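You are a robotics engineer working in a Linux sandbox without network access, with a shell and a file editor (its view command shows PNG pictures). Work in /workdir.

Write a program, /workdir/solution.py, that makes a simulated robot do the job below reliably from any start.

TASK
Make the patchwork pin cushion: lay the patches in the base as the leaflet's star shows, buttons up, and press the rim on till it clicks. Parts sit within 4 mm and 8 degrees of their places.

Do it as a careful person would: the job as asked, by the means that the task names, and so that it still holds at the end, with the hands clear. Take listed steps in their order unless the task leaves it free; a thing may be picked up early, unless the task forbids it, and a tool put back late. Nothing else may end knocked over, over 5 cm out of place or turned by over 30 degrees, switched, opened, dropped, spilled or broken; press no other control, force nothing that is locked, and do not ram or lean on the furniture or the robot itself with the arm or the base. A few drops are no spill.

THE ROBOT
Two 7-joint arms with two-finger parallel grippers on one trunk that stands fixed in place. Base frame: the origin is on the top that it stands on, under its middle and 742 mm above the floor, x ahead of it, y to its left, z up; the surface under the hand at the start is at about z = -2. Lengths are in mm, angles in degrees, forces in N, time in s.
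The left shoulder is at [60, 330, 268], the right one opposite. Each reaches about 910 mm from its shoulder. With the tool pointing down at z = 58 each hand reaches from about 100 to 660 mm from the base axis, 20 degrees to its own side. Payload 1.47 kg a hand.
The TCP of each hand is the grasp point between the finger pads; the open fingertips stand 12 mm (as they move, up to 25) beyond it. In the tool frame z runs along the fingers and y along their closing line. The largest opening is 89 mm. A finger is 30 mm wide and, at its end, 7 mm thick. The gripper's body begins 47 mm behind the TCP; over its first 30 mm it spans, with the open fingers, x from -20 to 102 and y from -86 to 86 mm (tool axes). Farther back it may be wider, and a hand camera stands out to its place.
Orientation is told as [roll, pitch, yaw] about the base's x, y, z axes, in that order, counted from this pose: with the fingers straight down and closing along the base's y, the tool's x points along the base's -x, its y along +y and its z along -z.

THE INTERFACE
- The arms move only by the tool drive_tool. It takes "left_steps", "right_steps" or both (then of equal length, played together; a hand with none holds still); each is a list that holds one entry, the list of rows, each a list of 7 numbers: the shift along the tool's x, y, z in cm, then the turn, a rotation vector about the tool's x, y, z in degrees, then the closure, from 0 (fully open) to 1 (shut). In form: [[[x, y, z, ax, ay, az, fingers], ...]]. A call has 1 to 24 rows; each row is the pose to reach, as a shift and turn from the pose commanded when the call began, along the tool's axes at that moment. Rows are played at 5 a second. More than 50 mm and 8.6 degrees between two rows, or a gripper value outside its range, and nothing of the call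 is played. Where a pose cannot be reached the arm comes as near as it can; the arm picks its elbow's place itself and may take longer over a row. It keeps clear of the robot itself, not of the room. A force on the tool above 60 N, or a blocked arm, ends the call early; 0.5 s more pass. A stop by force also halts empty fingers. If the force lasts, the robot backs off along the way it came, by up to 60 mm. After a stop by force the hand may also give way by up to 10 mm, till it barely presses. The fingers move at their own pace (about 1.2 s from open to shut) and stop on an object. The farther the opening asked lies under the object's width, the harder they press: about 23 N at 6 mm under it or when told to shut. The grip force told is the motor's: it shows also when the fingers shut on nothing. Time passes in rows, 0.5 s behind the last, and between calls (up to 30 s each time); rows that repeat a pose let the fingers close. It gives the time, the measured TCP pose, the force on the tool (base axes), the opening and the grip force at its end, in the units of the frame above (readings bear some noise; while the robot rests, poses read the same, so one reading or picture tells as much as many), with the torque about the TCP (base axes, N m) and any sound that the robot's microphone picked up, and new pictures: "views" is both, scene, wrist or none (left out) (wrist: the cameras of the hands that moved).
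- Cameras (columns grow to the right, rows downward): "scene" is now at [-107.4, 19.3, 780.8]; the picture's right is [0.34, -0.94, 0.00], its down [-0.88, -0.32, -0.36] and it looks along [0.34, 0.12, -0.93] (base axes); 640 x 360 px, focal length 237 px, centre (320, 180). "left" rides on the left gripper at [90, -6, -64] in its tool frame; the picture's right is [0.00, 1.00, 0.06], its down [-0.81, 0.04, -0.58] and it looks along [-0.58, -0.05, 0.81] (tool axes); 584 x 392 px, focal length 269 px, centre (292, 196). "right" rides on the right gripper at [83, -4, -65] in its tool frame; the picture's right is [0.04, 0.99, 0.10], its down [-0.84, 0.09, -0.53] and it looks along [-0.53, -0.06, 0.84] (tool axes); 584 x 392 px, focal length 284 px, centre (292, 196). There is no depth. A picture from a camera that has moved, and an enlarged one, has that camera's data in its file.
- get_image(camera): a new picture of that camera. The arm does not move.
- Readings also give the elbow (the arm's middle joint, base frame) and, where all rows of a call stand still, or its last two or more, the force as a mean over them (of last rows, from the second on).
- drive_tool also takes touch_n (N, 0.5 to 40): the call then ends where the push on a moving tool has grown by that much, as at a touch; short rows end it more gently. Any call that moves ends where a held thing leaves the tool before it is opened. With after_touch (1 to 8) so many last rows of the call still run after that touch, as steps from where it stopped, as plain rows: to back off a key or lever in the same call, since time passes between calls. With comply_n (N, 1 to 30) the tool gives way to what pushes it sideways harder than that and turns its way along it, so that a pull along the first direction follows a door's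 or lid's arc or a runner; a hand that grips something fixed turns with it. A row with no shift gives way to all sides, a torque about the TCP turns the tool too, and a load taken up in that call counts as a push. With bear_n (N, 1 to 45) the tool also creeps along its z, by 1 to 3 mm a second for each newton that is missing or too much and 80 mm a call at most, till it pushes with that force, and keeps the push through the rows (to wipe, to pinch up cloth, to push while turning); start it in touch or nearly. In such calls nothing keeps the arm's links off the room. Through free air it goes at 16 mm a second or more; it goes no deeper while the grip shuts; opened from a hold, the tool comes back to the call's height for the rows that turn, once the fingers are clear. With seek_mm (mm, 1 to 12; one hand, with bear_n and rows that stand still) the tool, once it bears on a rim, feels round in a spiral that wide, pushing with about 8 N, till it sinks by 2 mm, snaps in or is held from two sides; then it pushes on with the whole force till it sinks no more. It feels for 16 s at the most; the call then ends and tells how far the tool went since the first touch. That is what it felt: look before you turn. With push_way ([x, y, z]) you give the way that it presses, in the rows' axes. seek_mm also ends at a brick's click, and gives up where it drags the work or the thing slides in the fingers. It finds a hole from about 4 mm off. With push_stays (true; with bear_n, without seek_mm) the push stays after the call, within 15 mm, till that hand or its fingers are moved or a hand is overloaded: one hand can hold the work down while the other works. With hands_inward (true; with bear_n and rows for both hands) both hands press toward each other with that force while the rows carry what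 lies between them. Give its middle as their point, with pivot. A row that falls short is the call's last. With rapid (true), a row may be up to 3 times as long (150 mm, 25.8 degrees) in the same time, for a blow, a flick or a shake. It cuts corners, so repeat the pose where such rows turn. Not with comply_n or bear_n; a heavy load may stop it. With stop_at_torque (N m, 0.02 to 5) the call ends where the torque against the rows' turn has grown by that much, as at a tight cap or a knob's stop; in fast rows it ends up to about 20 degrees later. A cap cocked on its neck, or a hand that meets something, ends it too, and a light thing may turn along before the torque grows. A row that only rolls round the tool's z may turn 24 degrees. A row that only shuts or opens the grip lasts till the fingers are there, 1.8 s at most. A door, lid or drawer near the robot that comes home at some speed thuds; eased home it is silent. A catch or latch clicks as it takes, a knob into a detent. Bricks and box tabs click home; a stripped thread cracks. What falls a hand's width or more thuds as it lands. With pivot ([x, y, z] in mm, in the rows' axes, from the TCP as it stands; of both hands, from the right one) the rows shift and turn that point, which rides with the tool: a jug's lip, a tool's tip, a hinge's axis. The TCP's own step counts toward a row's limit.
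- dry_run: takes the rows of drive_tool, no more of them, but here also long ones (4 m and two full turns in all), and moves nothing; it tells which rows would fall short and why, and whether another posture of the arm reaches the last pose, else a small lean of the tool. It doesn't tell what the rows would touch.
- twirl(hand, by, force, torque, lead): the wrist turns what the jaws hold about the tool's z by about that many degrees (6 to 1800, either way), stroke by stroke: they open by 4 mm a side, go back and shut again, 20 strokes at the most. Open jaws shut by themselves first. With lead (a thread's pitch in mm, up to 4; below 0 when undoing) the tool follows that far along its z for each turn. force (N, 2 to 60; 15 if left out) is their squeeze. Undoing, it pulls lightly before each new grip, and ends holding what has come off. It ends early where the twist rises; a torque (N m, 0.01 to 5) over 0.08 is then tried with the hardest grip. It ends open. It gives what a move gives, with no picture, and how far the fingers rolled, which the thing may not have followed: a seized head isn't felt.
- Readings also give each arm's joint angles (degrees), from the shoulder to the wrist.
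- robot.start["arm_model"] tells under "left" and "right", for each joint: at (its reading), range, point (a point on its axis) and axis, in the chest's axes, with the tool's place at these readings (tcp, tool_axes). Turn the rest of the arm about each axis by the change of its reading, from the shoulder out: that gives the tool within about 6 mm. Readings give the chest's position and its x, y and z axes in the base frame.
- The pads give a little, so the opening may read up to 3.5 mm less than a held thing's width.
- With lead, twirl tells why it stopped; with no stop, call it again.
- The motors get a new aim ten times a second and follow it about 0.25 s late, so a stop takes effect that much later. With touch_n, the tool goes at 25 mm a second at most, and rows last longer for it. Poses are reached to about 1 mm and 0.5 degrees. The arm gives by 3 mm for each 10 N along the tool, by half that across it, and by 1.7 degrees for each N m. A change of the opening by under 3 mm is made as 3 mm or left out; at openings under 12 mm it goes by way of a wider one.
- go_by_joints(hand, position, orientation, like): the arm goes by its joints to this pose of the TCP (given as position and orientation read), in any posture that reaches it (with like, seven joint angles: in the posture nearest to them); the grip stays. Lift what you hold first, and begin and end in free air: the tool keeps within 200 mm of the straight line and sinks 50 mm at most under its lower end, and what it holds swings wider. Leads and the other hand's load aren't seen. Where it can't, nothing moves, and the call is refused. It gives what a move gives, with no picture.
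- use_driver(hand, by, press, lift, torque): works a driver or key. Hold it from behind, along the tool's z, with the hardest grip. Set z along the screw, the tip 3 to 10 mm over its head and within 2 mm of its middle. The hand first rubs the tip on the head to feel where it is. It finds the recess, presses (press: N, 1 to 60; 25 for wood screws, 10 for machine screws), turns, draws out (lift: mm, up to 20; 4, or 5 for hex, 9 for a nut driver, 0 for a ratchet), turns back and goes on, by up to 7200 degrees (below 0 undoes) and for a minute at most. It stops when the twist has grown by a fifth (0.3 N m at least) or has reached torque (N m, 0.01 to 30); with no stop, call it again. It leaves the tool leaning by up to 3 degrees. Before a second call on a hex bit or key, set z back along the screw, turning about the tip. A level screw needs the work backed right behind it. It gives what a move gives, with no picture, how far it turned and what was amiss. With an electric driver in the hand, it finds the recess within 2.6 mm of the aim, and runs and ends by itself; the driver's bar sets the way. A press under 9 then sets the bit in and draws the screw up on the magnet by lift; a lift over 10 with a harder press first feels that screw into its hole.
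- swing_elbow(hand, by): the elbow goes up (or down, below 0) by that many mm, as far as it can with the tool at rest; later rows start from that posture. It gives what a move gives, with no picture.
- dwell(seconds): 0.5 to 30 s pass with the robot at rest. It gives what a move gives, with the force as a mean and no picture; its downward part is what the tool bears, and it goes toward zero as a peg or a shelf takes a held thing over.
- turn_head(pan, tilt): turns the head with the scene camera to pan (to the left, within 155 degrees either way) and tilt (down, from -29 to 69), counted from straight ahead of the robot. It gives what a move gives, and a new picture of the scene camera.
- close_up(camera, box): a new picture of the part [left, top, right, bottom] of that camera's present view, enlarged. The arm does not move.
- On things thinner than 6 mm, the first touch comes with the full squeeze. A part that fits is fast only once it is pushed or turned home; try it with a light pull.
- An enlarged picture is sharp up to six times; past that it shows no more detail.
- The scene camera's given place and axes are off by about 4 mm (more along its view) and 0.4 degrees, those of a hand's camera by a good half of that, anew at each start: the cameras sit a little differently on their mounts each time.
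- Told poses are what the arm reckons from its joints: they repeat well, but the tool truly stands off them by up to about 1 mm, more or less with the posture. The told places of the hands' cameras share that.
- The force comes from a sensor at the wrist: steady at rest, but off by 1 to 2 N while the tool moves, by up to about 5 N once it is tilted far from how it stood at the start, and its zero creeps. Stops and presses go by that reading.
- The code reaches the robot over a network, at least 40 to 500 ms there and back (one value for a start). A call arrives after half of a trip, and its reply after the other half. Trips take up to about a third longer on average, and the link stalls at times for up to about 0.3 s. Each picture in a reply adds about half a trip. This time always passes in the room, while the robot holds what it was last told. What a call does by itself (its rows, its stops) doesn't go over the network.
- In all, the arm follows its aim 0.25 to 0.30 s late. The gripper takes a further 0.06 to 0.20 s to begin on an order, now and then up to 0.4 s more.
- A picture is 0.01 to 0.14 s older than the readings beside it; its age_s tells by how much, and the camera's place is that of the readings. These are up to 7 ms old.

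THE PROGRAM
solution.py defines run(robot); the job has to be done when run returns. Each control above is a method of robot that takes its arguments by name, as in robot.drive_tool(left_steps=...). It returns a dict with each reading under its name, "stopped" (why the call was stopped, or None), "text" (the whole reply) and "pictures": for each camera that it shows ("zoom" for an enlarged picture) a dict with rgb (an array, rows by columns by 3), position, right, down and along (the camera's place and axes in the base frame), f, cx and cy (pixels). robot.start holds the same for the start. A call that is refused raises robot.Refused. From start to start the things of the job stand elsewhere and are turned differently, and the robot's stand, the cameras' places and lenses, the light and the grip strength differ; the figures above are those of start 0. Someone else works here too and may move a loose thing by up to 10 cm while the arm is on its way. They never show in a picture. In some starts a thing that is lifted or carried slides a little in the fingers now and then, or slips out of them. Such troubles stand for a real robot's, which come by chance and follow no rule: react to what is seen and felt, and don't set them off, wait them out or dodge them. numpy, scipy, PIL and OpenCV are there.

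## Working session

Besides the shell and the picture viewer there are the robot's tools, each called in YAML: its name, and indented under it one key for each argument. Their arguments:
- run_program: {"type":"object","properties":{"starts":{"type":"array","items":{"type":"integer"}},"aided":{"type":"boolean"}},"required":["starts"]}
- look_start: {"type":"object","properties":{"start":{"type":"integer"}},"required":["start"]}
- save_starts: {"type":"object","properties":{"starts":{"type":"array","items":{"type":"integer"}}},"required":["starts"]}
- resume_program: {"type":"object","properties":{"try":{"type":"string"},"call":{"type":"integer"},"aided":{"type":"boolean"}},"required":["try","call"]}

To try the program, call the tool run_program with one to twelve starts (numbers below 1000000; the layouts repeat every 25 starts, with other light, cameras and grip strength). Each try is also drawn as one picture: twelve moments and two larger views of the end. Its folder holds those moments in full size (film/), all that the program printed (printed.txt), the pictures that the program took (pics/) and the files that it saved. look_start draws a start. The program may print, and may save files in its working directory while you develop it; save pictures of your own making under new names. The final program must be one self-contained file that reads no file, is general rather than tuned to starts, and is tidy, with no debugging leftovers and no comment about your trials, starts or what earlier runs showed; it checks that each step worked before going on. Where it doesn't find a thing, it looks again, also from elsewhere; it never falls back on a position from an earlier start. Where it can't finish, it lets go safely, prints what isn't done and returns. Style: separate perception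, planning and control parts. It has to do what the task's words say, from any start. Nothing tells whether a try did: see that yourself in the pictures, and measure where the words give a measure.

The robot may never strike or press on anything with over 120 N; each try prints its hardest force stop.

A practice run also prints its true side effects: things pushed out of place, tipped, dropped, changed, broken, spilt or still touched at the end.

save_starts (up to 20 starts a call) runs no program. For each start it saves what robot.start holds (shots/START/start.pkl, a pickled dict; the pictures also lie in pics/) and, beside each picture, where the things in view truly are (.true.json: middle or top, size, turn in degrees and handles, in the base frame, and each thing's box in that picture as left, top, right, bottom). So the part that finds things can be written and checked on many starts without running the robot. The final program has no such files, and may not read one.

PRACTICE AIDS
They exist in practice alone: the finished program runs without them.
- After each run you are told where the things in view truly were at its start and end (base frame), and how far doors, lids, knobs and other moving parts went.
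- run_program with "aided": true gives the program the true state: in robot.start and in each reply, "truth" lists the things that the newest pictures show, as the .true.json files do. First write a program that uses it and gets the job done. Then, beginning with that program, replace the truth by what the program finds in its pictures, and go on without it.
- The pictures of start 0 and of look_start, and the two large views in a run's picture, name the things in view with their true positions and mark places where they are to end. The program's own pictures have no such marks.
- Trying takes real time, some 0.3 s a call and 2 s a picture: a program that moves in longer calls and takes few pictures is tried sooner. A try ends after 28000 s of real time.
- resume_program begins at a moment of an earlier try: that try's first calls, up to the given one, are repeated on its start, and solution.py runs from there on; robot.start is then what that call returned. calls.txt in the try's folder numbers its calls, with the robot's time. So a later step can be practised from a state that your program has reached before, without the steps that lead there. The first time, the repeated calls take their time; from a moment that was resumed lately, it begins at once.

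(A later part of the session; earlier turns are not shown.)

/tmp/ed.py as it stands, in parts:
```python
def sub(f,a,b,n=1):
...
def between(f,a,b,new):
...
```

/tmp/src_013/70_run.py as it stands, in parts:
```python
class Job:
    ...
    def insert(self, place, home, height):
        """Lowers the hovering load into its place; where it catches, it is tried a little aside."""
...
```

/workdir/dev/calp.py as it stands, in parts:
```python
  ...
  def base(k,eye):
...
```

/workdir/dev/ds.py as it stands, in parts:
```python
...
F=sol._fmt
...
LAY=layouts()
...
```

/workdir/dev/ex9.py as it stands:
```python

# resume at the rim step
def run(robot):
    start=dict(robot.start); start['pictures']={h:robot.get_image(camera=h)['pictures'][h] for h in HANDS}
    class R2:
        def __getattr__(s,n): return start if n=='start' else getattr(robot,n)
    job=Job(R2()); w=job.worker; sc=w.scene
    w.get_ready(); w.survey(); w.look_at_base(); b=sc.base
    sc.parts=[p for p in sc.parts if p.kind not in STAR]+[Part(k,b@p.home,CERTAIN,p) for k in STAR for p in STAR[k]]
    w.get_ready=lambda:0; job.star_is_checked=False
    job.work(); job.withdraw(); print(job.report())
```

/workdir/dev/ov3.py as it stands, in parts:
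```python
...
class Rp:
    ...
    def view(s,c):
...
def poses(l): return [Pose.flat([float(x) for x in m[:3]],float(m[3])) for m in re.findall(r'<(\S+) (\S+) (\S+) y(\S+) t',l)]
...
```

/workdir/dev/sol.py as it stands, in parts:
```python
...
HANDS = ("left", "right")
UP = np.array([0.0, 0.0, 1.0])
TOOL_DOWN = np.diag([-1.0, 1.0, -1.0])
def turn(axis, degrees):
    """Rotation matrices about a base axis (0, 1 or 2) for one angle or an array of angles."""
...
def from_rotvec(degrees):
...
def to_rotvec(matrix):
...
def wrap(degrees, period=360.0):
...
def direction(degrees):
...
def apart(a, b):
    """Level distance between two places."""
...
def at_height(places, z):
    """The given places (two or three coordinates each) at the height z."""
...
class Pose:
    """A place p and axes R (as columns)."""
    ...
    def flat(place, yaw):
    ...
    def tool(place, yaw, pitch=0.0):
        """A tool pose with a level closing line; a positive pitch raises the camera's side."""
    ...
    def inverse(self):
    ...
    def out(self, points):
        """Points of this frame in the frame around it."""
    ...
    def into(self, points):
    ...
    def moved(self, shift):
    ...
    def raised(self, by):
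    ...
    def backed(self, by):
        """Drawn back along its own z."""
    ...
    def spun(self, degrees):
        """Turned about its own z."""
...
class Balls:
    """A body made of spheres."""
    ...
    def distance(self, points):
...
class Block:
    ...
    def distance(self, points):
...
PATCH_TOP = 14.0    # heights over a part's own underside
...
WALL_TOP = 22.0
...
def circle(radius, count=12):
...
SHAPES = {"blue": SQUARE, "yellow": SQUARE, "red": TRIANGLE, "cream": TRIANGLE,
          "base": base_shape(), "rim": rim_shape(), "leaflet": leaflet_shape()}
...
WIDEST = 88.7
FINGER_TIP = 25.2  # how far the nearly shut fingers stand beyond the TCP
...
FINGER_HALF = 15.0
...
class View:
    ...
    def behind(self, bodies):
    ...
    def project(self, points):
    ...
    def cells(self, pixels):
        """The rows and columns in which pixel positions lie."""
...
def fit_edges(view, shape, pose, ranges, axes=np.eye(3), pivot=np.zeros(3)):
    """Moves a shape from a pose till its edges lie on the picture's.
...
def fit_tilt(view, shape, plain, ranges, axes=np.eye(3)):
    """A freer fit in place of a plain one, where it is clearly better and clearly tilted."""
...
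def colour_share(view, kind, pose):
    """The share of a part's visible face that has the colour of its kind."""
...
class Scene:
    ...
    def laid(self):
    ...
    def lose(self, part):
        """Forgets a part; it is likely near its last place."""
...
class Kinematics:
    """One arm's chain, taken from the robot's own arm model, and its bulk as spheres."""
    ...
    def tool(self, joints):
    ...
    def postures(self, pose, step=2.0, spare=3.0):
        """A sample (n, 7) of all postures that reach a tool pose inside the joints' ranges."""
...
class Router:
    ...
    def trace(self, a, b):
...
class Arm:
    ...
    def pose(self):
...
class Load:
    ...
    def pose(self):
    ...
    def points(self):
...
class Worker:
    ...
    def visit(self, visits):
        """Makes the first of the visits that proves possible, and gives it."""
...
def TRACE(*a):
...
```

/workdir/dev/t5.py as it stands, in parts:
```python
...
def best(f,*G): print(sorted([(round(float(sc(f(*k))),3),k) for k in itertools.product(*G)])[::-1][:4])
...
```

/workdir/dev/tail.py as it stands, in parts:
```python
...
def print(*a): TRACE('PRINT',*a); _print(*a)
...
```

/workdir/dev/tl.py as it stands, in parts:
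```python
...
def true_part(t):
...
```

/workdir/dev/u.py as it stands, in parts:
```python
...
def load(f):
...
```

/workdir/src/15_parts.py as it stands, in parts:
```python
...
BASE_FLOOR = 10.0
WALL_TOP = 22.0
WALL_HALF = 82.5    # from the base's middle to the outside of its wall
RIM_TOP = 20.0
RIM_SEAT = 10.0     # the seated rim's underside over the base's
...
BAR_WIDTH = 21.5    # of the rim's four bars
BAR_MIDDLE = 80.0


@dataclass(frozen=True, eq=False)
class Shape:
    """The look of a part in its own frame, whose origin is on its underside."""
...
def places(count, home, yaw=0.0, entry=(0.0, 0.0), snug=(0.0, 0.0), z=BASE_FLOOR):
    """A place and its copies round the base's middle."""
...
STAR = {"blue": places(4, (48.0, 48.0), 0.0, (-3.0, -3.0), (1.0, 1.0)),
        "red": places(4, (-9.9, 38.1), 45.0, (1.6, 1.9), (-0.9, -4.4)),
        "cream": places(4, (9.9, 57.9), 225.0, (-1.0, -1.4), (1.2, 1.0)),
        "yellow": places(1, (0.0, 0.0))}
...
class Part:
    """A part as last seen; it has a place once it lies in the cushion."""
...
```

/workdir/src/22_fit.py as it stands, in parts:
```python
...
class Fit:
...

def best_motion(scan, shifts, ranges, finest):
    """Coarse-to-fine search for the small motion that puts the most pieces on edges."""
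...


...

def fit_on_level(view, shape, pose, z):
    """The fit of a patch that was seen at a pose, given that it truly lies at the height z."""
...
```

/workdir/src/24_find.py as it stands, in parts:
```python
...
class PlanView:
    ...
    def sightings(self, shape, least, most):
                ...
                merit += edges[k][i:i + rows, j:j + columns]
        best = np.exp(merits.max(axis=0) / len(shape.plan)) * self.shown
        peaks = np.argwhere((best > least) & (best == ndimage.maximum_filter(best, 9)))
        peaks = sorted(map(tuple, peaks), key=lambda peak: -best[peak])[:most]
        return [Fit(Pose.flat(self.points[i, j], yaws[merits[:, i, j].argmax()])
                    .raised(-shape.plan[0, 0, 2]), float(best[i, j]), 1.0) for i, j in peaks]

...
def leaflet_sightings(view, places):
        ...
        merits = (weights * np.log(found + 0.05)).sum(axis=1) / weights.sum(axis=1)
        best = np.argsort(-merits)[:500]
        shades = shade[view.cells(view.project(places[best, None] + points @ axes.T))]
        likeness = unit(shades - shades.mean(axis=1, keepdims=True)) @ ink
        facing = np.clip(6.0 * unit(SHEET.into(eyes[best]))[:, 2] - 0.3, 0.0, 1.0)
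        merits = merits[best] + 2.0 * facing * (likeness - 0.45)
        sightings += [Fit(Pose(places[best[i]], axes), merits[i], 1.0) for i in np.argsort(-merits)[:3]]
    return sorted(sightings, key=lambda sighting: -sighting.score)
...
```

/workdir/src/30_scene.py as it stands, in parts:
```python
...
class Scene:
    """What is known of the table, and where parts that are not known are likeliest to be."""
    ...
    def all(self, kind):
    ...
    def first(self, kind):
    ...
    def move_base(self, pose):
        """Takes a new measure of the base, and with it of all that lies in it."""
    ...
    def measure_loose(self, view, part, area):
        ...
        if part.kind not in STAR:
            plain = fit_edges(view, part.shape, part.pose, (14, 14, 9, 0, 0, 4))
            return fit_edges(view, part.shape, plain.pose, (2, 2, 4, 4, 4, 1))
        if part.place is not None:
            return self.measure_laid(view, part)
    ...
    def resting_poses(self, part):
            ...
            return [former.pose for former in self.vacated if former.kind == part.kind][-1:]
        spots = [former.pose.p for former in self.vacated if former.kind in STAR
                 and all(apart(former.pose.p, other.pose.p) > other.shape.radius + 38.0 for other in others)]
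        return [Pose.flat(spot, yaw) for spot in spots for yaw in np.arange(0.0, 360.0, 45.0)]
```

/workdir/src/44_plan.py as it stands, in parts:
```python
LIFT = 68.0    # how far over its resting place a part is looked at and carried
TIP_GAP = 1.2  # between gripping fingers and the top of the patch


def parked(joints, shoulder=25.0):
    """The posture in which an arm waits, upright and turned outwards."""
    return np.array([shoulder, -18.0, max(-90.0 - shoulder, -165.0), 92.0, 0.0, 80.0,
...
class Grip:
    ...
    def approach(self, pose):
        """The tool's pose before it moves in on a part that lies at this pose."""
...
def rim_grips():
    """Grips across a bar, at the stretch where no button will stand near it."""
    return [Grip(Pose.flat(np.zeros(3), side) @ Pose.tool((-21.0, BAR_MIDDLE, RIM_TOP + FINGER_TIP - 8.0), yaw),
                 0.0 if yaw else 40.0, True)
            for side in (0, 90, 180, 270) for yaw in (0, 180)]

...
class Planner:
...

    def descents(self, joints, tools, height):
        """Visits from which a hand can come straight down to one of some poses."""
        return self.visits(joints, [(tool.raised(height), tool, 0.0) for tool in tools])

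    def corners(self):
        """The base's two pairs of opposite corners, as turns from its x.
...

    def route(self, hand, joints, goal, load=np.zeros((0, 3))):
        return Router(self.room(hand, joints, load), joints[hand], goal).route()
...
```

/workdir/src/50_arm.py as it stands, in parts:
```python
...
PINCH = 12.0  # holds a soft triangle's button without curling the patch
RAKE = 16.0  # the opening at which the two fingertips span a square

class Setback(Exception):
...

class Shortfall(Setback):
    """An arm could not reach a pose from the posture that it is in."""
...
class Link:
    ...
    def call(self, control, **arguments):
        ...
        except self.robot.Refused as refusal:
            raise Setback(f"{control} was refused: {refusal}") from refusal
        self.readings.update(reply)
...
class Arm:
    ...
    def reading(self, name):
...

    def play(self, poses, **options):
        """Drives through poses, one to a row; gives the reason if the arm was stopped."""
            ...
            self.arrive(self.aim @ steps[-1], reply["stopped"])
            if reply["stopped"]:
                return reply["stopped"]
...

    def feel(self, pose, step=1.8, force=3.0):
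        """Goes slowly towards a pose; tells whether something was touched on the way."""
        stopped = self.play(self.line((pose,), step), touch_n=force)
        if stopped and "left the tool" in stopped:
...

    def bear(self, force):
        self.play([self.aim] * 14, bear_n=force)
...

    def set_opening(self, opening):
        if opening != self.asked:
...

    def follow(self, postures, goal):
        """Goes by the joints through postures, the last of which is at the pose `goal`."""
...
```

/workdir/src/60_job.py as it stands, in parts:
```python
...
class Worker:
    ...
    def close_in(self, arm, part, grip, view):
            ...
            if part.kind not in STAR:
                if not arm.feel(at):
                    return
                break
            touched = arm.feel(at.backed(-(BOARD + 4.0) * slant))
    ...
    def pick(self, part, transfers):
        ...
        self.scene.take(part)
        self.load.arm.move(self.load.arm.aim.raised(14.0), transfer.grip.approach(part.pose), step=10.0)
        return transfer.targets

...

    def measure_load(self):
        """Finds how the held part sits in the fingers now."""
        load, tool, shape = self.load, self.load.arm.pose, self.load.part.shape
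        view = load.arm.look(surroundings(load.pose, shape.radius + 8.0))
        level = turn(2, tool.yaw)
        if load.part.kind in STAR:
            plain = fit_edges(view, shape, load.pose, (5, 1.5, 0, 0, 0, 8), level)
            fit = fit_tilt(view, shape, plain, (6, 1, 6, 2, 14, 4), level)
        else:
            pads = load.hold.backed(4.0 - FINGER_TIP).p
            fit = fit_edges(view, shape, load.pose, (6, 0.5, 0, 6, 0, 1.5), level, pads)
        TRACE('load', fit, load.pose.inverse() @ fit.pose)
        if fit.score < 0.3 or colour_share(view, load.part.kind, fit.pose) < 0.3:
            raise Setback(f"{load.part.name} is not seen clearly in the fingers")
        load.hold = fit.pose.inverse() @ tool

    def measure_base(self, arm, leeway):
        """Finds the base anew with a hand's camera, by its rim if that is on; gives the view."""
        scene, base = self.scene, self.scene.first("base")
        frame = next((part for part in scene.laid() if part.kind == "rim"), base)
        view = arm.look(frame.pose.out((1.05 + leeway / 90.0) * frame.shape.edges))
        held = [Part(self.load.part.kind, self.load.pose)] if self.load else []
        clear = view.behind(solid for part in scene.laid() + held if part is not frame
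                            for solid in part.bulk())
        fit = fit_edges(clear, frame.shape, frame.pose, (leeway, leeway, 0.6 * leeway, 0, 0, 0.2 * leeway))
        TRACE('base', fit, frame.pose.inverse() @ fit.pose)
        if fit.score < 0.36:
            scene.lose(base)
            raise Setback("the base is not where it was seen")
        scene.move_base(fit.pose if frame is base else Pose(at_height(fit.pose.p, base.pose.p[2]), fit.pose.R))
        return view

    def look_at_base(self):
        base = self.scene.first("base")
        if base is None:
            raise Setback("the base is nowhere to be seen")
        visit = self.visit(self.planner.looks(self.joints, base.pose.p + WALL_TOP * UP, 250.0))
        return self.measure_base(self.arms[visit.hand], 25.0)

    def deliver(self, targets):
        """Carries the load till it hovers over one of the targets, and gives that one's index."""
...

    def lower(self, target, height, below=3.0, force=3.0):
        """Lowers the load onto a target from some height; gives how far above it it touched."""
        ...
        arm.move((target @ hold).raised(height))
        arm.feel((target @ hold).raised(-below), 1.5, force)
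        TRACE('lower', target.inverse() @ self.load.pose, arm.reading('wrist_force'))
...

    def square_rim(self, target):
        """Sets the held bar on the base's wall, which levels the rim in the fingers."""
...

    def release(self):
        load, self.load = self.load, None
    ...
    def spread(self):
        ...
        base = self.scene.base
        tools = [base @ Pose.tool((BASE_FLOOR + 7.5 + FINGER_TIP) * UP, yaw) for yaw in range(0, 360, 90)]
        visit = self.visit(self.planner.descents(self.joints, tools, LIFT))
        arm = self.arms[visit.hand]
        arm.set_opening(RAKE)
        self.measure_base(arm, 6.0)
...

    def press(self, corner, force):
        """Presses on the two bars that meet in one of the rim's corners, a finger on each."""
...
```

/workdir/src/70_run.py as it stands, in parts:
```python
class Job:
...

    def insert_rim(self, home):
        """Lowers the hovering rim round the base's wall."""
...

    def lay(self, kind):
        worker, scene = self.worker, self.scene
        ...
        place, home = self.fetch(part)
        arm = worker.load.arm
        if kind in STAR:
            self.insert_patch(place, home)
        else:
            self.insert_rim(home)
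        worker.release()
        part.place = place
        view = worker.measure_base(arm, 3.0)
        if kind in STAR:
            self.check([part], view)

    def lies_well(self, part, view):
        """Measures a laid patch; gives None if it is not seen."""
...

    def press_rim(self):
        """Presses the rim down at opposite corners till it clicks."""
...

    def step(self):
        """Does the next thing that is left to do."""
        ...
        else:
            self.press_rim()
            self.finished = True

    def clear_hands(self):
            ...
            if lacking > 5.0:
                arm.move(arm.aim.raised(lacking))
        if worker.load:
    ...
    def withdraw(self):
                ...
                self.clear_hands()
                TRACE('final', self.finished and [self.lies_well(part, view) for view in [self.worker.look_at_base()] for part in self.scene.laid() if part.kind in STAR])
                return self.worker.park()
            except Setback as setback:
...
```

```bash
cd /workdir && cat > /tmp/rf2.py <<'E'
import sys,time; sys.path.insert(0,'/workdir/dev')
from ds import *
import pickle
S=SHAPES['rim']
def fit_rim(view,pose,z):
    tilts=[np.eye(3),*from_rotvec(at_height(circle(3.5,6),0.))]
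    rough=[fit_edges(view,S,Pose(at_height(pose.p,z),t@turn(2,pose.yaw)),(22,22,6,0,0,4)) for t in tilts]
    return max((fit_edges(view,S,r.pose,(3,3,3,2,2,1)) for r in rough),key=lambda f:f.score)
for d,c,v,p,t,b in pickle.load(open('/tmp/rf.pkl','rb')):
    t0=time.time(); f=fit_rim(v,p,b.p[2]-3)
    print(d,c,F(f),'err',f.pose.out(10*UP)-t['centre'],'%.1f'%wrap(f.pose.yaw-t['yaw'],90),t['tilt'],'%.1fs'%(time.time()-t0))
E
python3 /tmp/rf2.py
```

```text
022_start1 297 fit<519.2 -388.5 -0.3 y20.1 t0.3> s0.77 v0.74 err [-0.8 -0.5 -0.3] 0.1 0 0.4s
022_start10 340 fit<446.0 -303.1 0.6 y85.4 t3.2> s0.67 v0.87 err [-0.6  0.5 -0.4] 0.4 3 0.4s
022_start11 378 fit<755.8 5.2 -0.1 y80.6 t0.6> s0.76 v0.57 err [-0.1  1.3 -1.1] -0.4 0 0.3s
022_start11 452 fit<760.4 4.4 -0.0 y80.5 t0.7> s0.76 v0.55 err [ 0.4  0.5 -1. ] -0.5 0 0.3s
022_start13 444 fit<507.5 248.2 5.6 y84.3 t1.2> s0.74 v0.50 err [-0.6 -2.  -0.4] -0.7 0 0.3s
022_start2 333 fit<516.2 272.2 1.7 y72.9 t0.3> s0.78 v0.61 err [1.2 0.2 0.7] -0.1 0 0.3s
022_start4 412 fit<482.7 -205.1 -0.4 y37.6 t0.1> s0.70 v0.89 err [-0.3 -0.1 -0.4] 0.6 0 0.4s
022_start8 489 fit<431.4 -176.5 -1.9 y11.3 t0.6> s0.69 v0.74 err [ 0.2 -0.6 -0.9] 0.3 0 0.3s
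022_start9 813 fit<467.2 361.2 0.7 y82.0 t0.5> s0.75 v0.43 err [ 0.3  1.2 -0.3] -0.0 0 0.3s
022_start9 818 fit<467.2 361.7 1.3 y81.9 t0.9> s0.76 v0.49 err [0.4 1.8 0.3] -0.1 0 0.3s
028_start14 296 fit<353.3 79.4 3.1 y38.8 t0.5> s0.80 v0.47 err [ 0.2 -0.6  0.1] -0.2 0 0.3s
028_start14 378 fit<361.5 85.0 2.8 y38.6 t0.3> s0.79 v0.70 err [ 0.5 -1.  -0.2] 0.6 0 0.3s
028_start16 321 fit<466.4 316.9 3.4 y81.2 t0.5> s0.75 v0.63 err [-0.6  0.9 -0.6] 0.2 0 0.3s
028_start16 402 fit<467.1 316.8 3.5 y81.6 t0.4> s0.74 v0.66 err [-0.9  0.8 -0.5] -0.4 0 0.3s
028_start17 346 fit<310.1 -216.8 -2.0 y83.0 t0.1> s0.77 v0.67 err [ 0.1 -0.7 -1. ] -0.0 0 0.3s
028_start19 342 fit<535.4 -412.7 6.1 y81.9 t3.8> s0.74 v0.58 err [ 0.9  0.  -0.9] -0.1 4 0.3s
028_start20 328 fit<482.4 -164.9 -2.2 y30.5 t0.2> s0.78 v0.59 err [ 0.4  0.1 -1.2] 0.5 0 0.3s
028_start21 313 fit<447.3 -189.6 0.9 y6.2 t0.3> s0.69 v0.76 err [ 0.3  0.4 -1.1] -0.8 0 0.3s
028_start22 349 fit<430.8 -242.7 6.4 y29.7 t4.1> s0.72 v0.59 err [-0.7 -0.3  0.4] -0.3 4 0.3s
028_start22 355 fit<431.0 -243.0 6.1 y29.8 t4.0> s0.76 v0.64 err [-0.5 -0.4  0.1] -0.2 4 0.3s
028_start23 297 fit<417.4 -176.0 -2.6 y3.5 t0.3> s0.73 v0.66 err [-0.6 -0.9 -0.6] -0.5 0 0.3s
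028_start5 345 fit<429.1 -138.8 6.6 y65.1 t0.7> s0.68 v0.68 err [ 0.   1.2 -0.4] 0.1 0 0.3s
028_start7 297 fit<478.4 367.5 5.8 y86.3 t2.6> s0.72 v0.46 err [ 0.  -3.3  0.8] -0.7 3 0.3s
028_start7 302 fit<477.8 370.4 4.4 y87.1 t2.6> s0.75 v0.72 err [-0.4 -0.2 -0.6] 0.1 3 0.3s
```

```bash
cd /workdir && cp -r src /tmp/src_028 && cat > /tmp/e.py <<'E'
import sys; sys.path.insert(0,'/workdir/dev')
from ed import *
sub('15_parts.py',"WALL_HALF = 82.5    # from the base's middle to the outside of its wall\n","")
sub('15_parts.py',"BAR_MIDDLE = 80.0\n","BAR_MIDDLE = 80.0   # from the rim's middle\nRIM_HALF = 90.5\n")
sub('22_fit.py','''def fit_on_level(''','''def fit_rim(view, pose, z):
    """The fit of the rim near a pose and the height z; it may lean over an edge in any direction."""
    shape, leans = SHAPES["rim"], [np.eye(3), *from_rotvec(at_height(circle(3.5, 6), 0.0))]
    starts = [Pose(at_height(pose.p, z), lean @ turn(2, pose.yaw)) for lean in leans]
    rough = [fit_edges(view, shape, start, (22, 22, 6, 0, 0, 4)).pose for start in starts]
    return best([fit_edges(view, shape, start, (3, 3, 3, 2, 2, 1)) for start in rough])


def fit_on_level(''')
sub('22_fit.py','''def best_motion(''','''def best(fits):
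    return max(fits, key=lambda fit: fit.score)


def best_motion(''')
sub('24_find.py','''        best = np.exp(merits.max(axis=0) / len(shape.plan)) * self.shown
        peaks = np.argwhere((best > least) & (best == ndimage.maximum_filter(best, 9)))
        peaks = sorted(map(tuple, peaks), key=lambda peak: -best[peak])[:most]
        return [Fit(Pose.flat(self.points[i, j], yaws[merits[:, i, j].argmax()])
                    .raised(-shape.plan[0, 0, 2]), float(best[i, j]), 1.0) for i, j in peaks]''','''        scores = np.exp(merits.max(axis=0) / len(shape.plan)) * self.shown
        peaks = np.argwhere((scores > least) & (scores == ndimage.maximum_filter(scores, 9)))
        peaks = sorted(map(tuple, peaks), key=lambda peak: -scores[peak])[:most]
        return [Fit(Pose.flat(self.points[i, j], yaws[merits[:, i, j].argmax()])
                    .raised(-shape.plan[0, 0, 2]), float(scores[i, j]), 1.0) for i, j in peaks]''')
sub('24_find.py','''        best = np.argsort(-merits)[:500]
        shades = shade[view.cells(view.project(places[best, None] + points @ axes.T))]''','''        likely = np.argsort(-merits)[:500]
        shades = shade[view.cells(view.project(places[likely, None] + points @ axes.T))]''')
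sub('24_find.py','eyes[best]','eyes[likely]'); sub('24_find.py','merits[best]','merits[likely]'); sub('24_find.py','places[best[i]]','places[likely[i]]')
sub('30_scene.py','''            plain = fit_edges(view, part.shape, part.pose, (14, 14, 9, 0, 0, 4))
            return fit_edges(view, part.shape, plain.pose, (2, 2, 4, 4, 4, 1))
''','''            on_base = apart(part.pose.p, self.base.p) < RIM_HALF
            return fit_rim(view, part.pose, self.base.p[2] + (RIM_SEAT + 6.0 if on_base else -3.0))
''')
sub('30_scene.py','''        spots = [former.pose.p for former in self.vacated if former.kind in STAR
                 and all(apart(former.pose.p, other.pose.p) > other.shape.radius + 38.0 for other in others)]
        return [Pose.flat(spot, yaw) for spot in spots for yaw in np.arange(0.0, 360.0, 45.0)]''','''        spots = [former.pose for former in self.vacated if former.kind in STAR
                 and all(apart(former.pose.p, other.pose.p) > other.shape.radius + 38.0 for other in others)]
        return [spot.spun(yaw) for spot in spots for yaw in np.arange(0.0, 360.0, 45.0)]''')
between('44_plan.py','    def corners(self):','    def route(','''    def shoves(self, joints, side, overhang):
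        """Visits from which the fingers come down beside the rim, at one side of the base."""
        place = at_height((RIM_HALF + overhang + RUN_UP + FINGER_HALF) * direction(side),
                          BASE_FLOOR + 4.0 + FINGER_TIP)
        return self.descents(joints, [self.scene.base @ Pose.tool(place, side + yaw) for yaw in (0, 180)])

    def handy_corner(self, joints):
        """Towards the corner of the base from whose two sides the rim is easiest to shove."""
        costs = {side: min((visit.cost for visit in self.shoves(joints, side, RIM_ASIDE)), default=np.inf)
                 for side in SIDES}
        return direction(min(SIDES[::2], key=costs.get)) + direction(min(SIDES[1::2], key=costs.get))

    def presses(self, joints):
        """Pairs of visits, one for each hand, over opposite spots of the rim, best first."""
        pairs = []
        for way in direction(np.arange(0.0, 360.0, 45.0)):
            spot = (BAR_MIDDLE + 2.0) * way / np.abs(way).max()
            choices = [self.descents(joints, [self.scene.base @ tool for tool in pressing(place)], [hand])[:4]
                       for hand, place in zip(HANDS, at_height([spot, -spot], RIM_SEAT + RIM_TOP))]
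            pairs += [pair for pair in itertools.product(*choices) if self.clearance(*pair) > 30.0]
        return sorted(pairs, key=lambda pair: sum(visit.cost for visit in pair))

    def clearance(self, *visits):
        """The room between the two arms at a visit of each."""
        arms = [self.kinematics[visit.hand] for visit in visits]
        spheres = [arm.spheres(visit.posture)[0] for arm, visit in zip(arms, visits)]
        return (Balls(spheres[0], arms[0].radii).distance(spheres[1]) - arms[1].radii).min()

''')
sub('44_plan.py','''    def descents(self, joints, tools, height):
        """Visits from which a hand can come straight down to one of some poses."""
        return self.visits(joints, [(tool.raised(height), tool, 0.0) for tool in tools])
''','''    def descents(self, joints, tools, hands=HANDS):
        """Visits from which a hand can come straight down to one of some poses, upright if it can."""
        return self.visits(joints, [(tool.raised(LIFT), tool, 4.0 * (180.0 - tool.tilt)) for tool in tools], hands)
''')
sub('44_plan.py','''TIP_GAP = 1.2  # between gripping fingers and the top of the patch
''','''TIP_GAP = 1.2  # between gripping fingers and the top of the patch
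RIM_ASIDE = 5.5  # how far beside its place, both ways, the rim is set on the wall
RUN_UP = 9.0   # how far from the rim the fingers start to shove it
SIDES = (0.0, 90.0, 180.0, 270.0)
''')
sub('44_plan.py','''@dataclass(frozen=True, eq=False)
class Visit:''','''def pressing(place):
    """Tool poses in which shut fingers stand on a place: flat, or leaning on their lower corners."""
    tools = [Pose.tool(place, yaw, pitch) @ Pose.flat((FINGER_HALF * (pitch > 0), 0.0, -FINGER_TIP), 0.0)
             for pitch, yaw in itertools.product((0, 20), range(0, 360, 45))]
    return tools


@dataclass(frozen=True, eq=False)
class Visit:''')
sub('44_plan.py','(-21.0, BAR_MIDDLE','(-19.5, BAR_MIDDLE')
sub('44_plan.py','for side in (0, 90, 180, 270) for yaw','for side in SIDES for yaw')
E
python3 /tmp/e.py; dev/build.sh; cat > /tmp/pp.py <<'E'
import sys,time; sys.path.insert(0,'/workdir/dev')
from ds import *
L=u.log('runs/028_start5',False); K={h:Kinematics(L[0][2]['arm_model'][h],L[0][2]['chest position']) for h in HANDS}
J={h:parked(np.zeros(7)) for h in HANDS}
def scene(n):
    T=[true_part(t) for t in LAY[n]]
    sc=Scene(); b=[p for k,p in T if k=='base'][0]; sc.leaflet=([p for k,p in T if k=='leaflet']+[Pose.flat((650,200,0),-90)])[0]
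    sc.parts=[Part('base',b)]; sc.move_base(b); return sc
if __name__=='__main__':
  for n in range(25):
    sc=scene(n); P=Planner(K,sc); t0=time.time(); pr=P.presses(J); t1=time.time()-t0
    c=[min([v.cost for v in P.shoves(J,s,5.5)],default=999) for s in SIDES]
    s=''
    if pr:
        a,b=pr[0]; r1=P.route('left',J,a.posture); r2=P.route('right',{**J,'left':a.posture},b.posture)
        s='%.0f %.0f lean %.0f %.0f clear %.0f'%(a.cost,b.cost,180-a.pose.tilt,180-b.pose.tilt,P.clearance(a,b)),r1 and len(r1),r2 and len(r2)
    print(n,sc.base.p[:2].astype(int),len(pr),s,'%.1fs'%t1,np.array(c).astype(int))
E
python3 /tmp/pp.py
```

```text
0 [263 174] 31 ('90 34 lean 0 0 clear 75', 2, 3) 1.0s [32 32 36 36]
1 [ 342 -149] 38 ('33 31 lean 0 0 clear 85', 2, 2) 0.9s [36 30 31 34]
2 [592  -8] 32 ('32 31 lean 0 0 clear 34', 2, 2) 0.6s [ 32  30  31 188]
3 [318  72] 38 ('31 35 lean 0 0 clear 84', 2, 2) 1.0s [32 30 33 34]
4 [297  55] 37 ('31 33 lean 0 0 clear 32', 2, 3) 1.0s [32 31 33 34]
5 [327 155] 32 ('31 33 lean 0 0 clear 84', 2, 2) 0.9s [31 30 36 34]
6 [567  13] 32 ('31 31 lean 0 0 clear 34', 2, 2) 0.6s [ 31  30  30 102]
7 [567  20] 32 ('31 31 lean 0 0 clear 34', 2, 2) 0.6s [31 30 31 83]
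8 [266  55] 32 ('31 34 lean 0 0 clear 32', 2, 3) 1.0s [32 31 33 63]
9 [562  79] 33 ('31 32 lean 0 0 clear 34', 2, 2) 0.6s [31 30 31 34]
10 [308   7] 30 ('40 34 lean 0 0 clear 43', 2, 2) 1.0s [32 31 32 34]
11 [ 543 -215] 16 ('34 31 lean 0 0 clear 43', 3, 2) 0.6s [32 31 31 32]
12 [606 -23] 33 ('32 31 lean 0 0 clear 34', 2, 2) 0.5s [ 32  31  31 999]
13 [577 -22] 32 ('31 31 lean 0 0 clear 34', 2, 2) 0.6s [ 31  30  31 117]
14 [ 538 -136] 33 ('32 30 lean 0 0 clear 34', 2, 2) 0.7s [31 30 31 32]
15 [ 522 -267] 31 ('34 32 lean 0 0 clear 49', 3, 2) 0.6s [31 31 39 32]
16 [577  33] 32 ('31 31 lean 0 0 clear 34', 2, 2) 0.6s [31 30 31 96]
17 [233 116] 26 ('89 59 lean 0 0 clear 72', 2, 3) 0.9s [33 31 34 41]
18 [311 179] 26 ('42 33 lean 0 0 clear 84', 2, 2) 0.9s [32 30 37 34]
19 [ 326 -151] 32 ('33 31 lean 0 0 clear 85', 2, 2) 0.9s [36 30 32 34]
20 [306 110] 30 ('42 33 lean 0 0 clear 60', 2, 2) 0.9s [31 31 34 34]
21 [290 157] 28 ('70 37 lean 0 0 clear 60', 2, 2) 0.9s [32 31 35 34]
22 [293  78] 34 ('31 33 lean 0 0 clear 60', 2, 2) 0.9s [32 30 33 34]
23 [337 104] 35 ('31 33 lean 0 0 clear 84', 2, 2) 0.9s [32 33 34 34]
24 [303  87] 31 ('41 33 lean 0 0 clear 60', 2, 2) 1.0s [31 31 33 34]
```

```bash
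cd /workdir && cat > /tmp/e.py <<'E'
import sys; sys.path.insert(0,'/workdir/dev')
from ed import *
between('44_plan.py','def pressing(place):','@dataclass(frozen=True, eq=False)\nclass Visit','')
between('44_plan.py','    def presses(self','    def clearance(','''    def presses(self, joints):
        """Pairs of visits, one for each hand, over opposite spots of the rim, best first."""
        pairs = []
        for way in direction(np.arange(0.0, 360.0, 45.0)):
            spot, choices = (BAR_MIDDLE + 3.0) * way / np.abs(way).max(), []
            for hand, place in zip(HANDS, at_height([spot, -spot], RIM_SEAT + RIM_TOP + FINGER_TIP)):
                tools = [self.scene.base @ Pose.tool(place, yaw) for yaw in range(0, 360, 45)]
                choices.append(self.descents(joints, tools, [hand]))
            pairs += [pair for pair in itertools.product(*choices) if self.clearance(*pair) > 40.0]
        return sorted(pairs, key=lambda pair: sum(visit.cost for visit in pair) - self.clearance(*pair))

''')
sub('44_plan.py','''one of some poses, upright if it can."""
        return self.visits(joints, [(tool.raised(LIFT), tool, 4.0 * (180.0 - tool.tilt)) for tool in tools], hands)''','''one of some poses."""
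        return self.visits(joints, [(tool.raised(LIFT), tool, 0.0) for tool in tools], hands)''')

sub('50_arm.py','''class Shortfall(Setback):''','''class Refusal(Setback):
    """The robot turned a call down, and nothing moved."""


class Shortfall(Setback):''')
sub('50_arm.py','raise Setback(f"{control} was refused','raise Refusal(f"{control} was refused')
between('50_arm.py','    def play(self','            if reply["stopped"]:','''    def rows(self, poses):
        """The argument of drive_tool that takes this arm through poses, one to a row."""
        closure = float(np.clip(1.0 - self.asked / WIDEST, 0.0, 1.0))
        steps = [self.aim.inverse() @ pose for pose in poses]
        rows = [[*(step.p / 10).tolist(), *to_rotvec(step.R).tolist(), closure] for step in steps]
        return {f"{self.hand}_steps": [rows]}

    def play(self, poses, **options):
        """Drives through poses; gives the reason if the arm was stopped."""
        for batch in (poses[first:first + 24] for first in range(0, len(poses), 24)):
            reply = self.link.call("drive_tool", **self.rows(batch), **options)
            self.arrive(batch[-1], reply["stopped"])
''')
between('50_arm.py','    def bear(self','    def set_opening','''    def lift(self, height):
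        """Goes straight up or, where the arm cannot, back along the tool."""
        try:
            self.move(self.aim.raised(height))
        except Shortfall:
            self.move(self.aim.backed(height / max(-self.aim.R[2, 2], 0.55)))

''')
between('50_arm.py','    def follow(self',None,'''    def swing(self, posture, pose):
        angles = Rotation.from_matrix(pose.R @ TOOL_DOWN).as_euler("xyz", degrees=True)
        stopped = self.link.call("go_by_joints", hand=self.hand, position=pose.p.tolist(),
                                 orientation=angles.tolist(), like=posture.tolist())["stopped"]
        self.arrive(pose, stopped)
        if stopped:
            raise Setback(stopped)

    def hop(self, posture, pose):
        """Goes by the joints to a posture at a pose; a way that is refused is gone bit by bit."""
        share = 1.0
        for _ in range(16):
            stop = self.joints + share * (posture - self.joints)
            try:
                if share == 1.0:
                    return self.swing(posture, pose)
                self.swing(stop, self.kinematics.tool(stop))
                share = 1.0
            except Refusal:
                share *= 0.75
        raise Refusal(f"the {self.hand} arm finds no way")

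    def follow(self, postures, goal):
        """Goes through postures, the last of which is at the pose `goal`."""
        for posture in postures[:-1]:
            self.hop(posture, self.kinematics.tool(posture))
        self.hop(postures[-1], goal)
''')
sub('50_arm.py','''RAKE = 16.0''','''SHUT = 0.0
RAKE = 16.0''')

sub('60_job.py','''                if not arm.feel(at):
                    return
''','''                if not arm.feel(at) or arm.pose.p[2] < at.p[2] + 2.5:
                    return
''')
sub('60_job.py','''        self.load.arm.move(self.load.arm.aim.raised(14.0), transfer.grip.approach(part.pose), step=10.0)
''','''        self.load.arm.lift(PATCH_TOP)
        self.load.arm.move(transfer.grip.approach(part.pose))
''')
between('60_job.py','    def measure_load(self','    def deliver(','''    def measure_load(self):
        """Finds how the held patch sits in the fingers now."""
        load, tool, shape = self.load, self.load.arm.pose, self.load.part.shape
        view = load.arm.look(surroundings(load.pose, shape.radius + 8.0))
        level = turn(2, tool.yaw)
        plain = fit_edges(view, shape, load.pose, (5, 1.5, 0, 0, 0, 8), level)
        fit = fit_tilt(view, shape, plain, (6, 1, 6, 2, 14, 4), level)
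        TRACE('load', fit, load.pose.inverse() @ fit.pose)
        if fit.score < 0.3 or colour_share(view, load.part.kind, fit.pose) < 0.3:
            raise Setback(f"{load.part.name} is not seen clearly in the fingers")
        load.hold = fit.pose.inverse() @ tool

    def measure_base(self, arm, leeway):
        """Finds the base anew with a hand's camera, and gives the view."""
        scene, base = self.scene, self.scene.first("base")
        view = arm.look(base.pose.out((1.05 + leeway / RIM_HALF) * base.shape.edges))
        held = [Part(self.load.part.kind, self.load.pose)] if self.load else []
        clear = view.behind(solid for part in scene.laid() + held for solid in part.bulk())
        fit = fit_edges(clear, base.shape, base.pose, (leeway, leeway, 0.6 * leeway, 0, 0, 0.2 * leeway))
        TRACE('base', fit, base.pose.inverse() @ fit.pose)
        if fit.score < 0.36:
            scene.lose(base)
            raise Setback("the base is not where it was seen")
        scene.move_base(fit.pose)
        return view

    def overlook(self):
        """Brings a hand's camera over the base, and gives that arm."""
        base = self.scene.first("base")
        if base is None:
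            raise Setback("the base is nowhere to be seen")
        return self.arms[self.visit(self.planner.looks(self.joints, base.pose.p + WALL_TOP * UP, 250.0)).hand]

    def look_at_base(self):
        return self.measure_base(self.overlook(), 25.0)

''')
between('60_job.py','    def square_rim(','    def release(','')
sub('60_job.py','below=3.0, force=3.0):','below=3.0):'); sub('60_job.py','raised(-below), 1.5, force)','raised(-below), step=1.5)')
sub('60_job.py','descents(self.joints, tools, LIFT))\n        arm = self.arms[visit.hand]\n        arm.set_opening(RAKE)','descents(self.joints, tools))\n        arm = self.arms[visit.hand]\n        arm.set_opening(RAKE)')
sub('60_job.py','for yaw in range(0, 360, 90)]','for yaw in SIDES]')
between('60_job.py','    def press(self',None,'''    def shove(self, side, overhang):
        """Pushes the rim in from one of the base's sides till it meets the wall."""
        visit = self.visit(self.planner.shoves(self.joints, side, overhang))
        arm, start = self.arms[visit.hand], visit.pose.raised(-LIFT)
        arm.set_opening(AJAR)
        arm.move(start.raised(RIM_TOP + 14.0))
        if arm.feel(start, step=3.0) and arm.pose.p[2] > start.p[2] + 6.0:
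            raise Setback("the fingers did not come down beside the rim")
        arm.feel(arm.aim.moved(-(RUN_UP + overhang + 4.0) * self.scene.base.R @ direction(side)))
        TRACE('shove', side, overhang, self.scene.base.into(arm.pose.p), arm.reading('wrist_force'))
        arm.move(start.raised(2.0), visit.pose)

    def drive_both(self, rises, **options):
        """Takes both hands together through these heights over where they are."""
        for arm in self.arms.values():
            options.update(arm.rows([arm.aim.raised(rise) for rise in rises]))
        self.link.call("drive_tool", **options)
        for arm in self.arms.values():
            arm.aim = arm.pose

    def press(self):
        """Presses the rim down evenly with both hands; tells whether it clicked."""
        pair = next(iter(self.planner.presses(self.joints)), None)
        if pair is None:
            raise Setback("the hands cannot both reach the rim")
        first, second = sorted(pair, key=lambda visit: visit.hand not in self.busy)
        self.planner.shunned += [(visit.hand, visit.posture) for visit in pair]
        self.visit([first])
        self.busy.add(second.hand)
        self.go(self.arms[second.hand], second.posture, second.pose)
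        for visit in pair:
            arm, tool = self.arms[visit.hand], visit.pose.raised(-LIFT)
            arm.set_opening(SHUT)
            arm.move(tool.raised(18.0))
            if not arm.feel(tool.raised(-6.0)) or arm.pose.p[2] > tool.p[2] + 6.0:
                raise Setback("the rim is not felt where it should lie")
            TRACE('press touch', arm.hand, self.scene.base.into(tool.p), arm.pose.p[2] - tool.p[2])
        self.link.clicked = False
        for force in (15.0, 26.0, 40.0):
            if not self.link.clicked:
                self.drive_both(np.zeros(12), bear_n=force)
                TRACE('press', force, *[arm.reading('wrist_force') for arm in self.arms.values()], self.link.clicked)
        self.drive_both(np.linspace(6.0, LIFT + 20.0, 12))
        return self.link.clicked
''')
sub('50_arm.py','def feel(self, pose, step=1.8, force=3.0):','def feel(self, pose, step=1.8):'); sub('50_arm.py','touch_n=force','touch_n=3.0')

between('70_run.py','    def insert_rim(','    def lay(','''    def set_rim_down(self, home):
        """Sets the hovering rim on the wall a little aside, so that one corner dips over its edge."""
        worker, scene, load = self.worker, self.scene, self.worker.load
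        worker.measure_base(load.arm, 7.0)
        aside = RIM_ASIDE * self.planner.handy_corner(worker.joints)
        target = scene.base @ Pose(at_height(aside, WALL_TOP), home.R)
        load.arm.move((target @ load.hold).raised(40.0))
        if worker.lower(target, 20.0) > 7.0:
            self.star_is_checked = False
            raise Setback("the rim does not come down on the wall")

''')
between('70_run.py','        arm = worker.load.arm\n','    def lies_well','''        arm = worker.load.arm
        if kind in STAR:
            self.insert_patch(place, home)
        else:
            self.set_rim_down(home)
        worker.release()
        part.place = place
        if kind in STAR:
            self.check([part], worker.measure_base(arm, 3.0))

''')
between('70_run.py','    def press_rim(','    def step(','''    def seat_rim(self):
        """Shoves the rim from where it hangs over till it drops round the wall."""
        worker, scene, rim = self.worker, self.scene, self.scene.first("rim")
        for _ in range(7):
            worker.inspect(worker.overlook(), rim)
            lie = scene.base.inverse() @ rim.pose
            TRACE('rim lies', lie)
            if lie.tilt < 1.9 and lie.p[2] < RIM_SEAT + 6.0:
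                return scene.move_base(Pose.flat(at_height(rim.pose.p, scene.base.p[2]), rim.pose.yaw))
            side = max(SIDES, key=lambda side: direction(side) @ (lie.p + 150.0 * lie.R[:, 2]))
            if abs(direction(side) @ lie.p) > 14.0:
                break
            worker.shove(side, max(direction(side) @ lie.p, 2.0))
        rim.place = None
        raise Setback("the rim does not go over the wall")

''')
sub('70_run.py','''            self.press_rim()
            self.finished = True
''','''            self.seat_rim()
            self.finished = worker.press()
            if not self.finished:
                raise Setback("the rim does not click")
''')
sub('70_run.py','arm.move(arm.aim.raised(lacking))','arm.lift(lacking)')
sub('70_run.py','''                TRACE('final', self.finished and [self.lies_well(part, view) for view in [self.worker.look_at_base()] for part in self.scene.laid() if part.kind in STAR])
''','''                TRACE('final', self.finished and self.worker.overlook().look() and 0)
''')
E
python3 /tmp/e.py; dev/build.sh dev dev/ex9.py; for s in 14 16 17 19 20 21 22 23 5 7; do echo -n "$s: "; grep -B1 -m1 "inspect rim" runs/028_start$s/trace.txt | head -1 | cut -c1-30; done
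cat > dev/rim.sh <<'E'
for d in runs/$1*; do echo "== $d"; sed -n '/inspect rim/,$p' $d/trace.txt | grep -E "lower|rim lies|shove|press|PRINT|STOP" | head -${2:-30} | sed -E 's/ [0-9]+s / /; s/lower <[^ ]* [^ ]* ([^ ]*) [^>]*>/low \1/; s/ +/ /g' | cut -c1-90 | tr '\n' '|'; echo; done
E
```

```text
14: #293 526s laid blue fit<478.6 
16: #318 566s laid cream fit<589.7
17: #343 545s laid cream fit<219.1
19: #336 623s laid cream fit<330.1
20: #325 498s laid cream fit<246.2
21: #310 474s laid red fit<328.5 1
22: #346 529s laid blue fit<245.3 
23: #294 454s laid cream fit<281.5
5: #342 542s laid cream fit<345.6
7: #294 557s laid red fit<574.2 -
```

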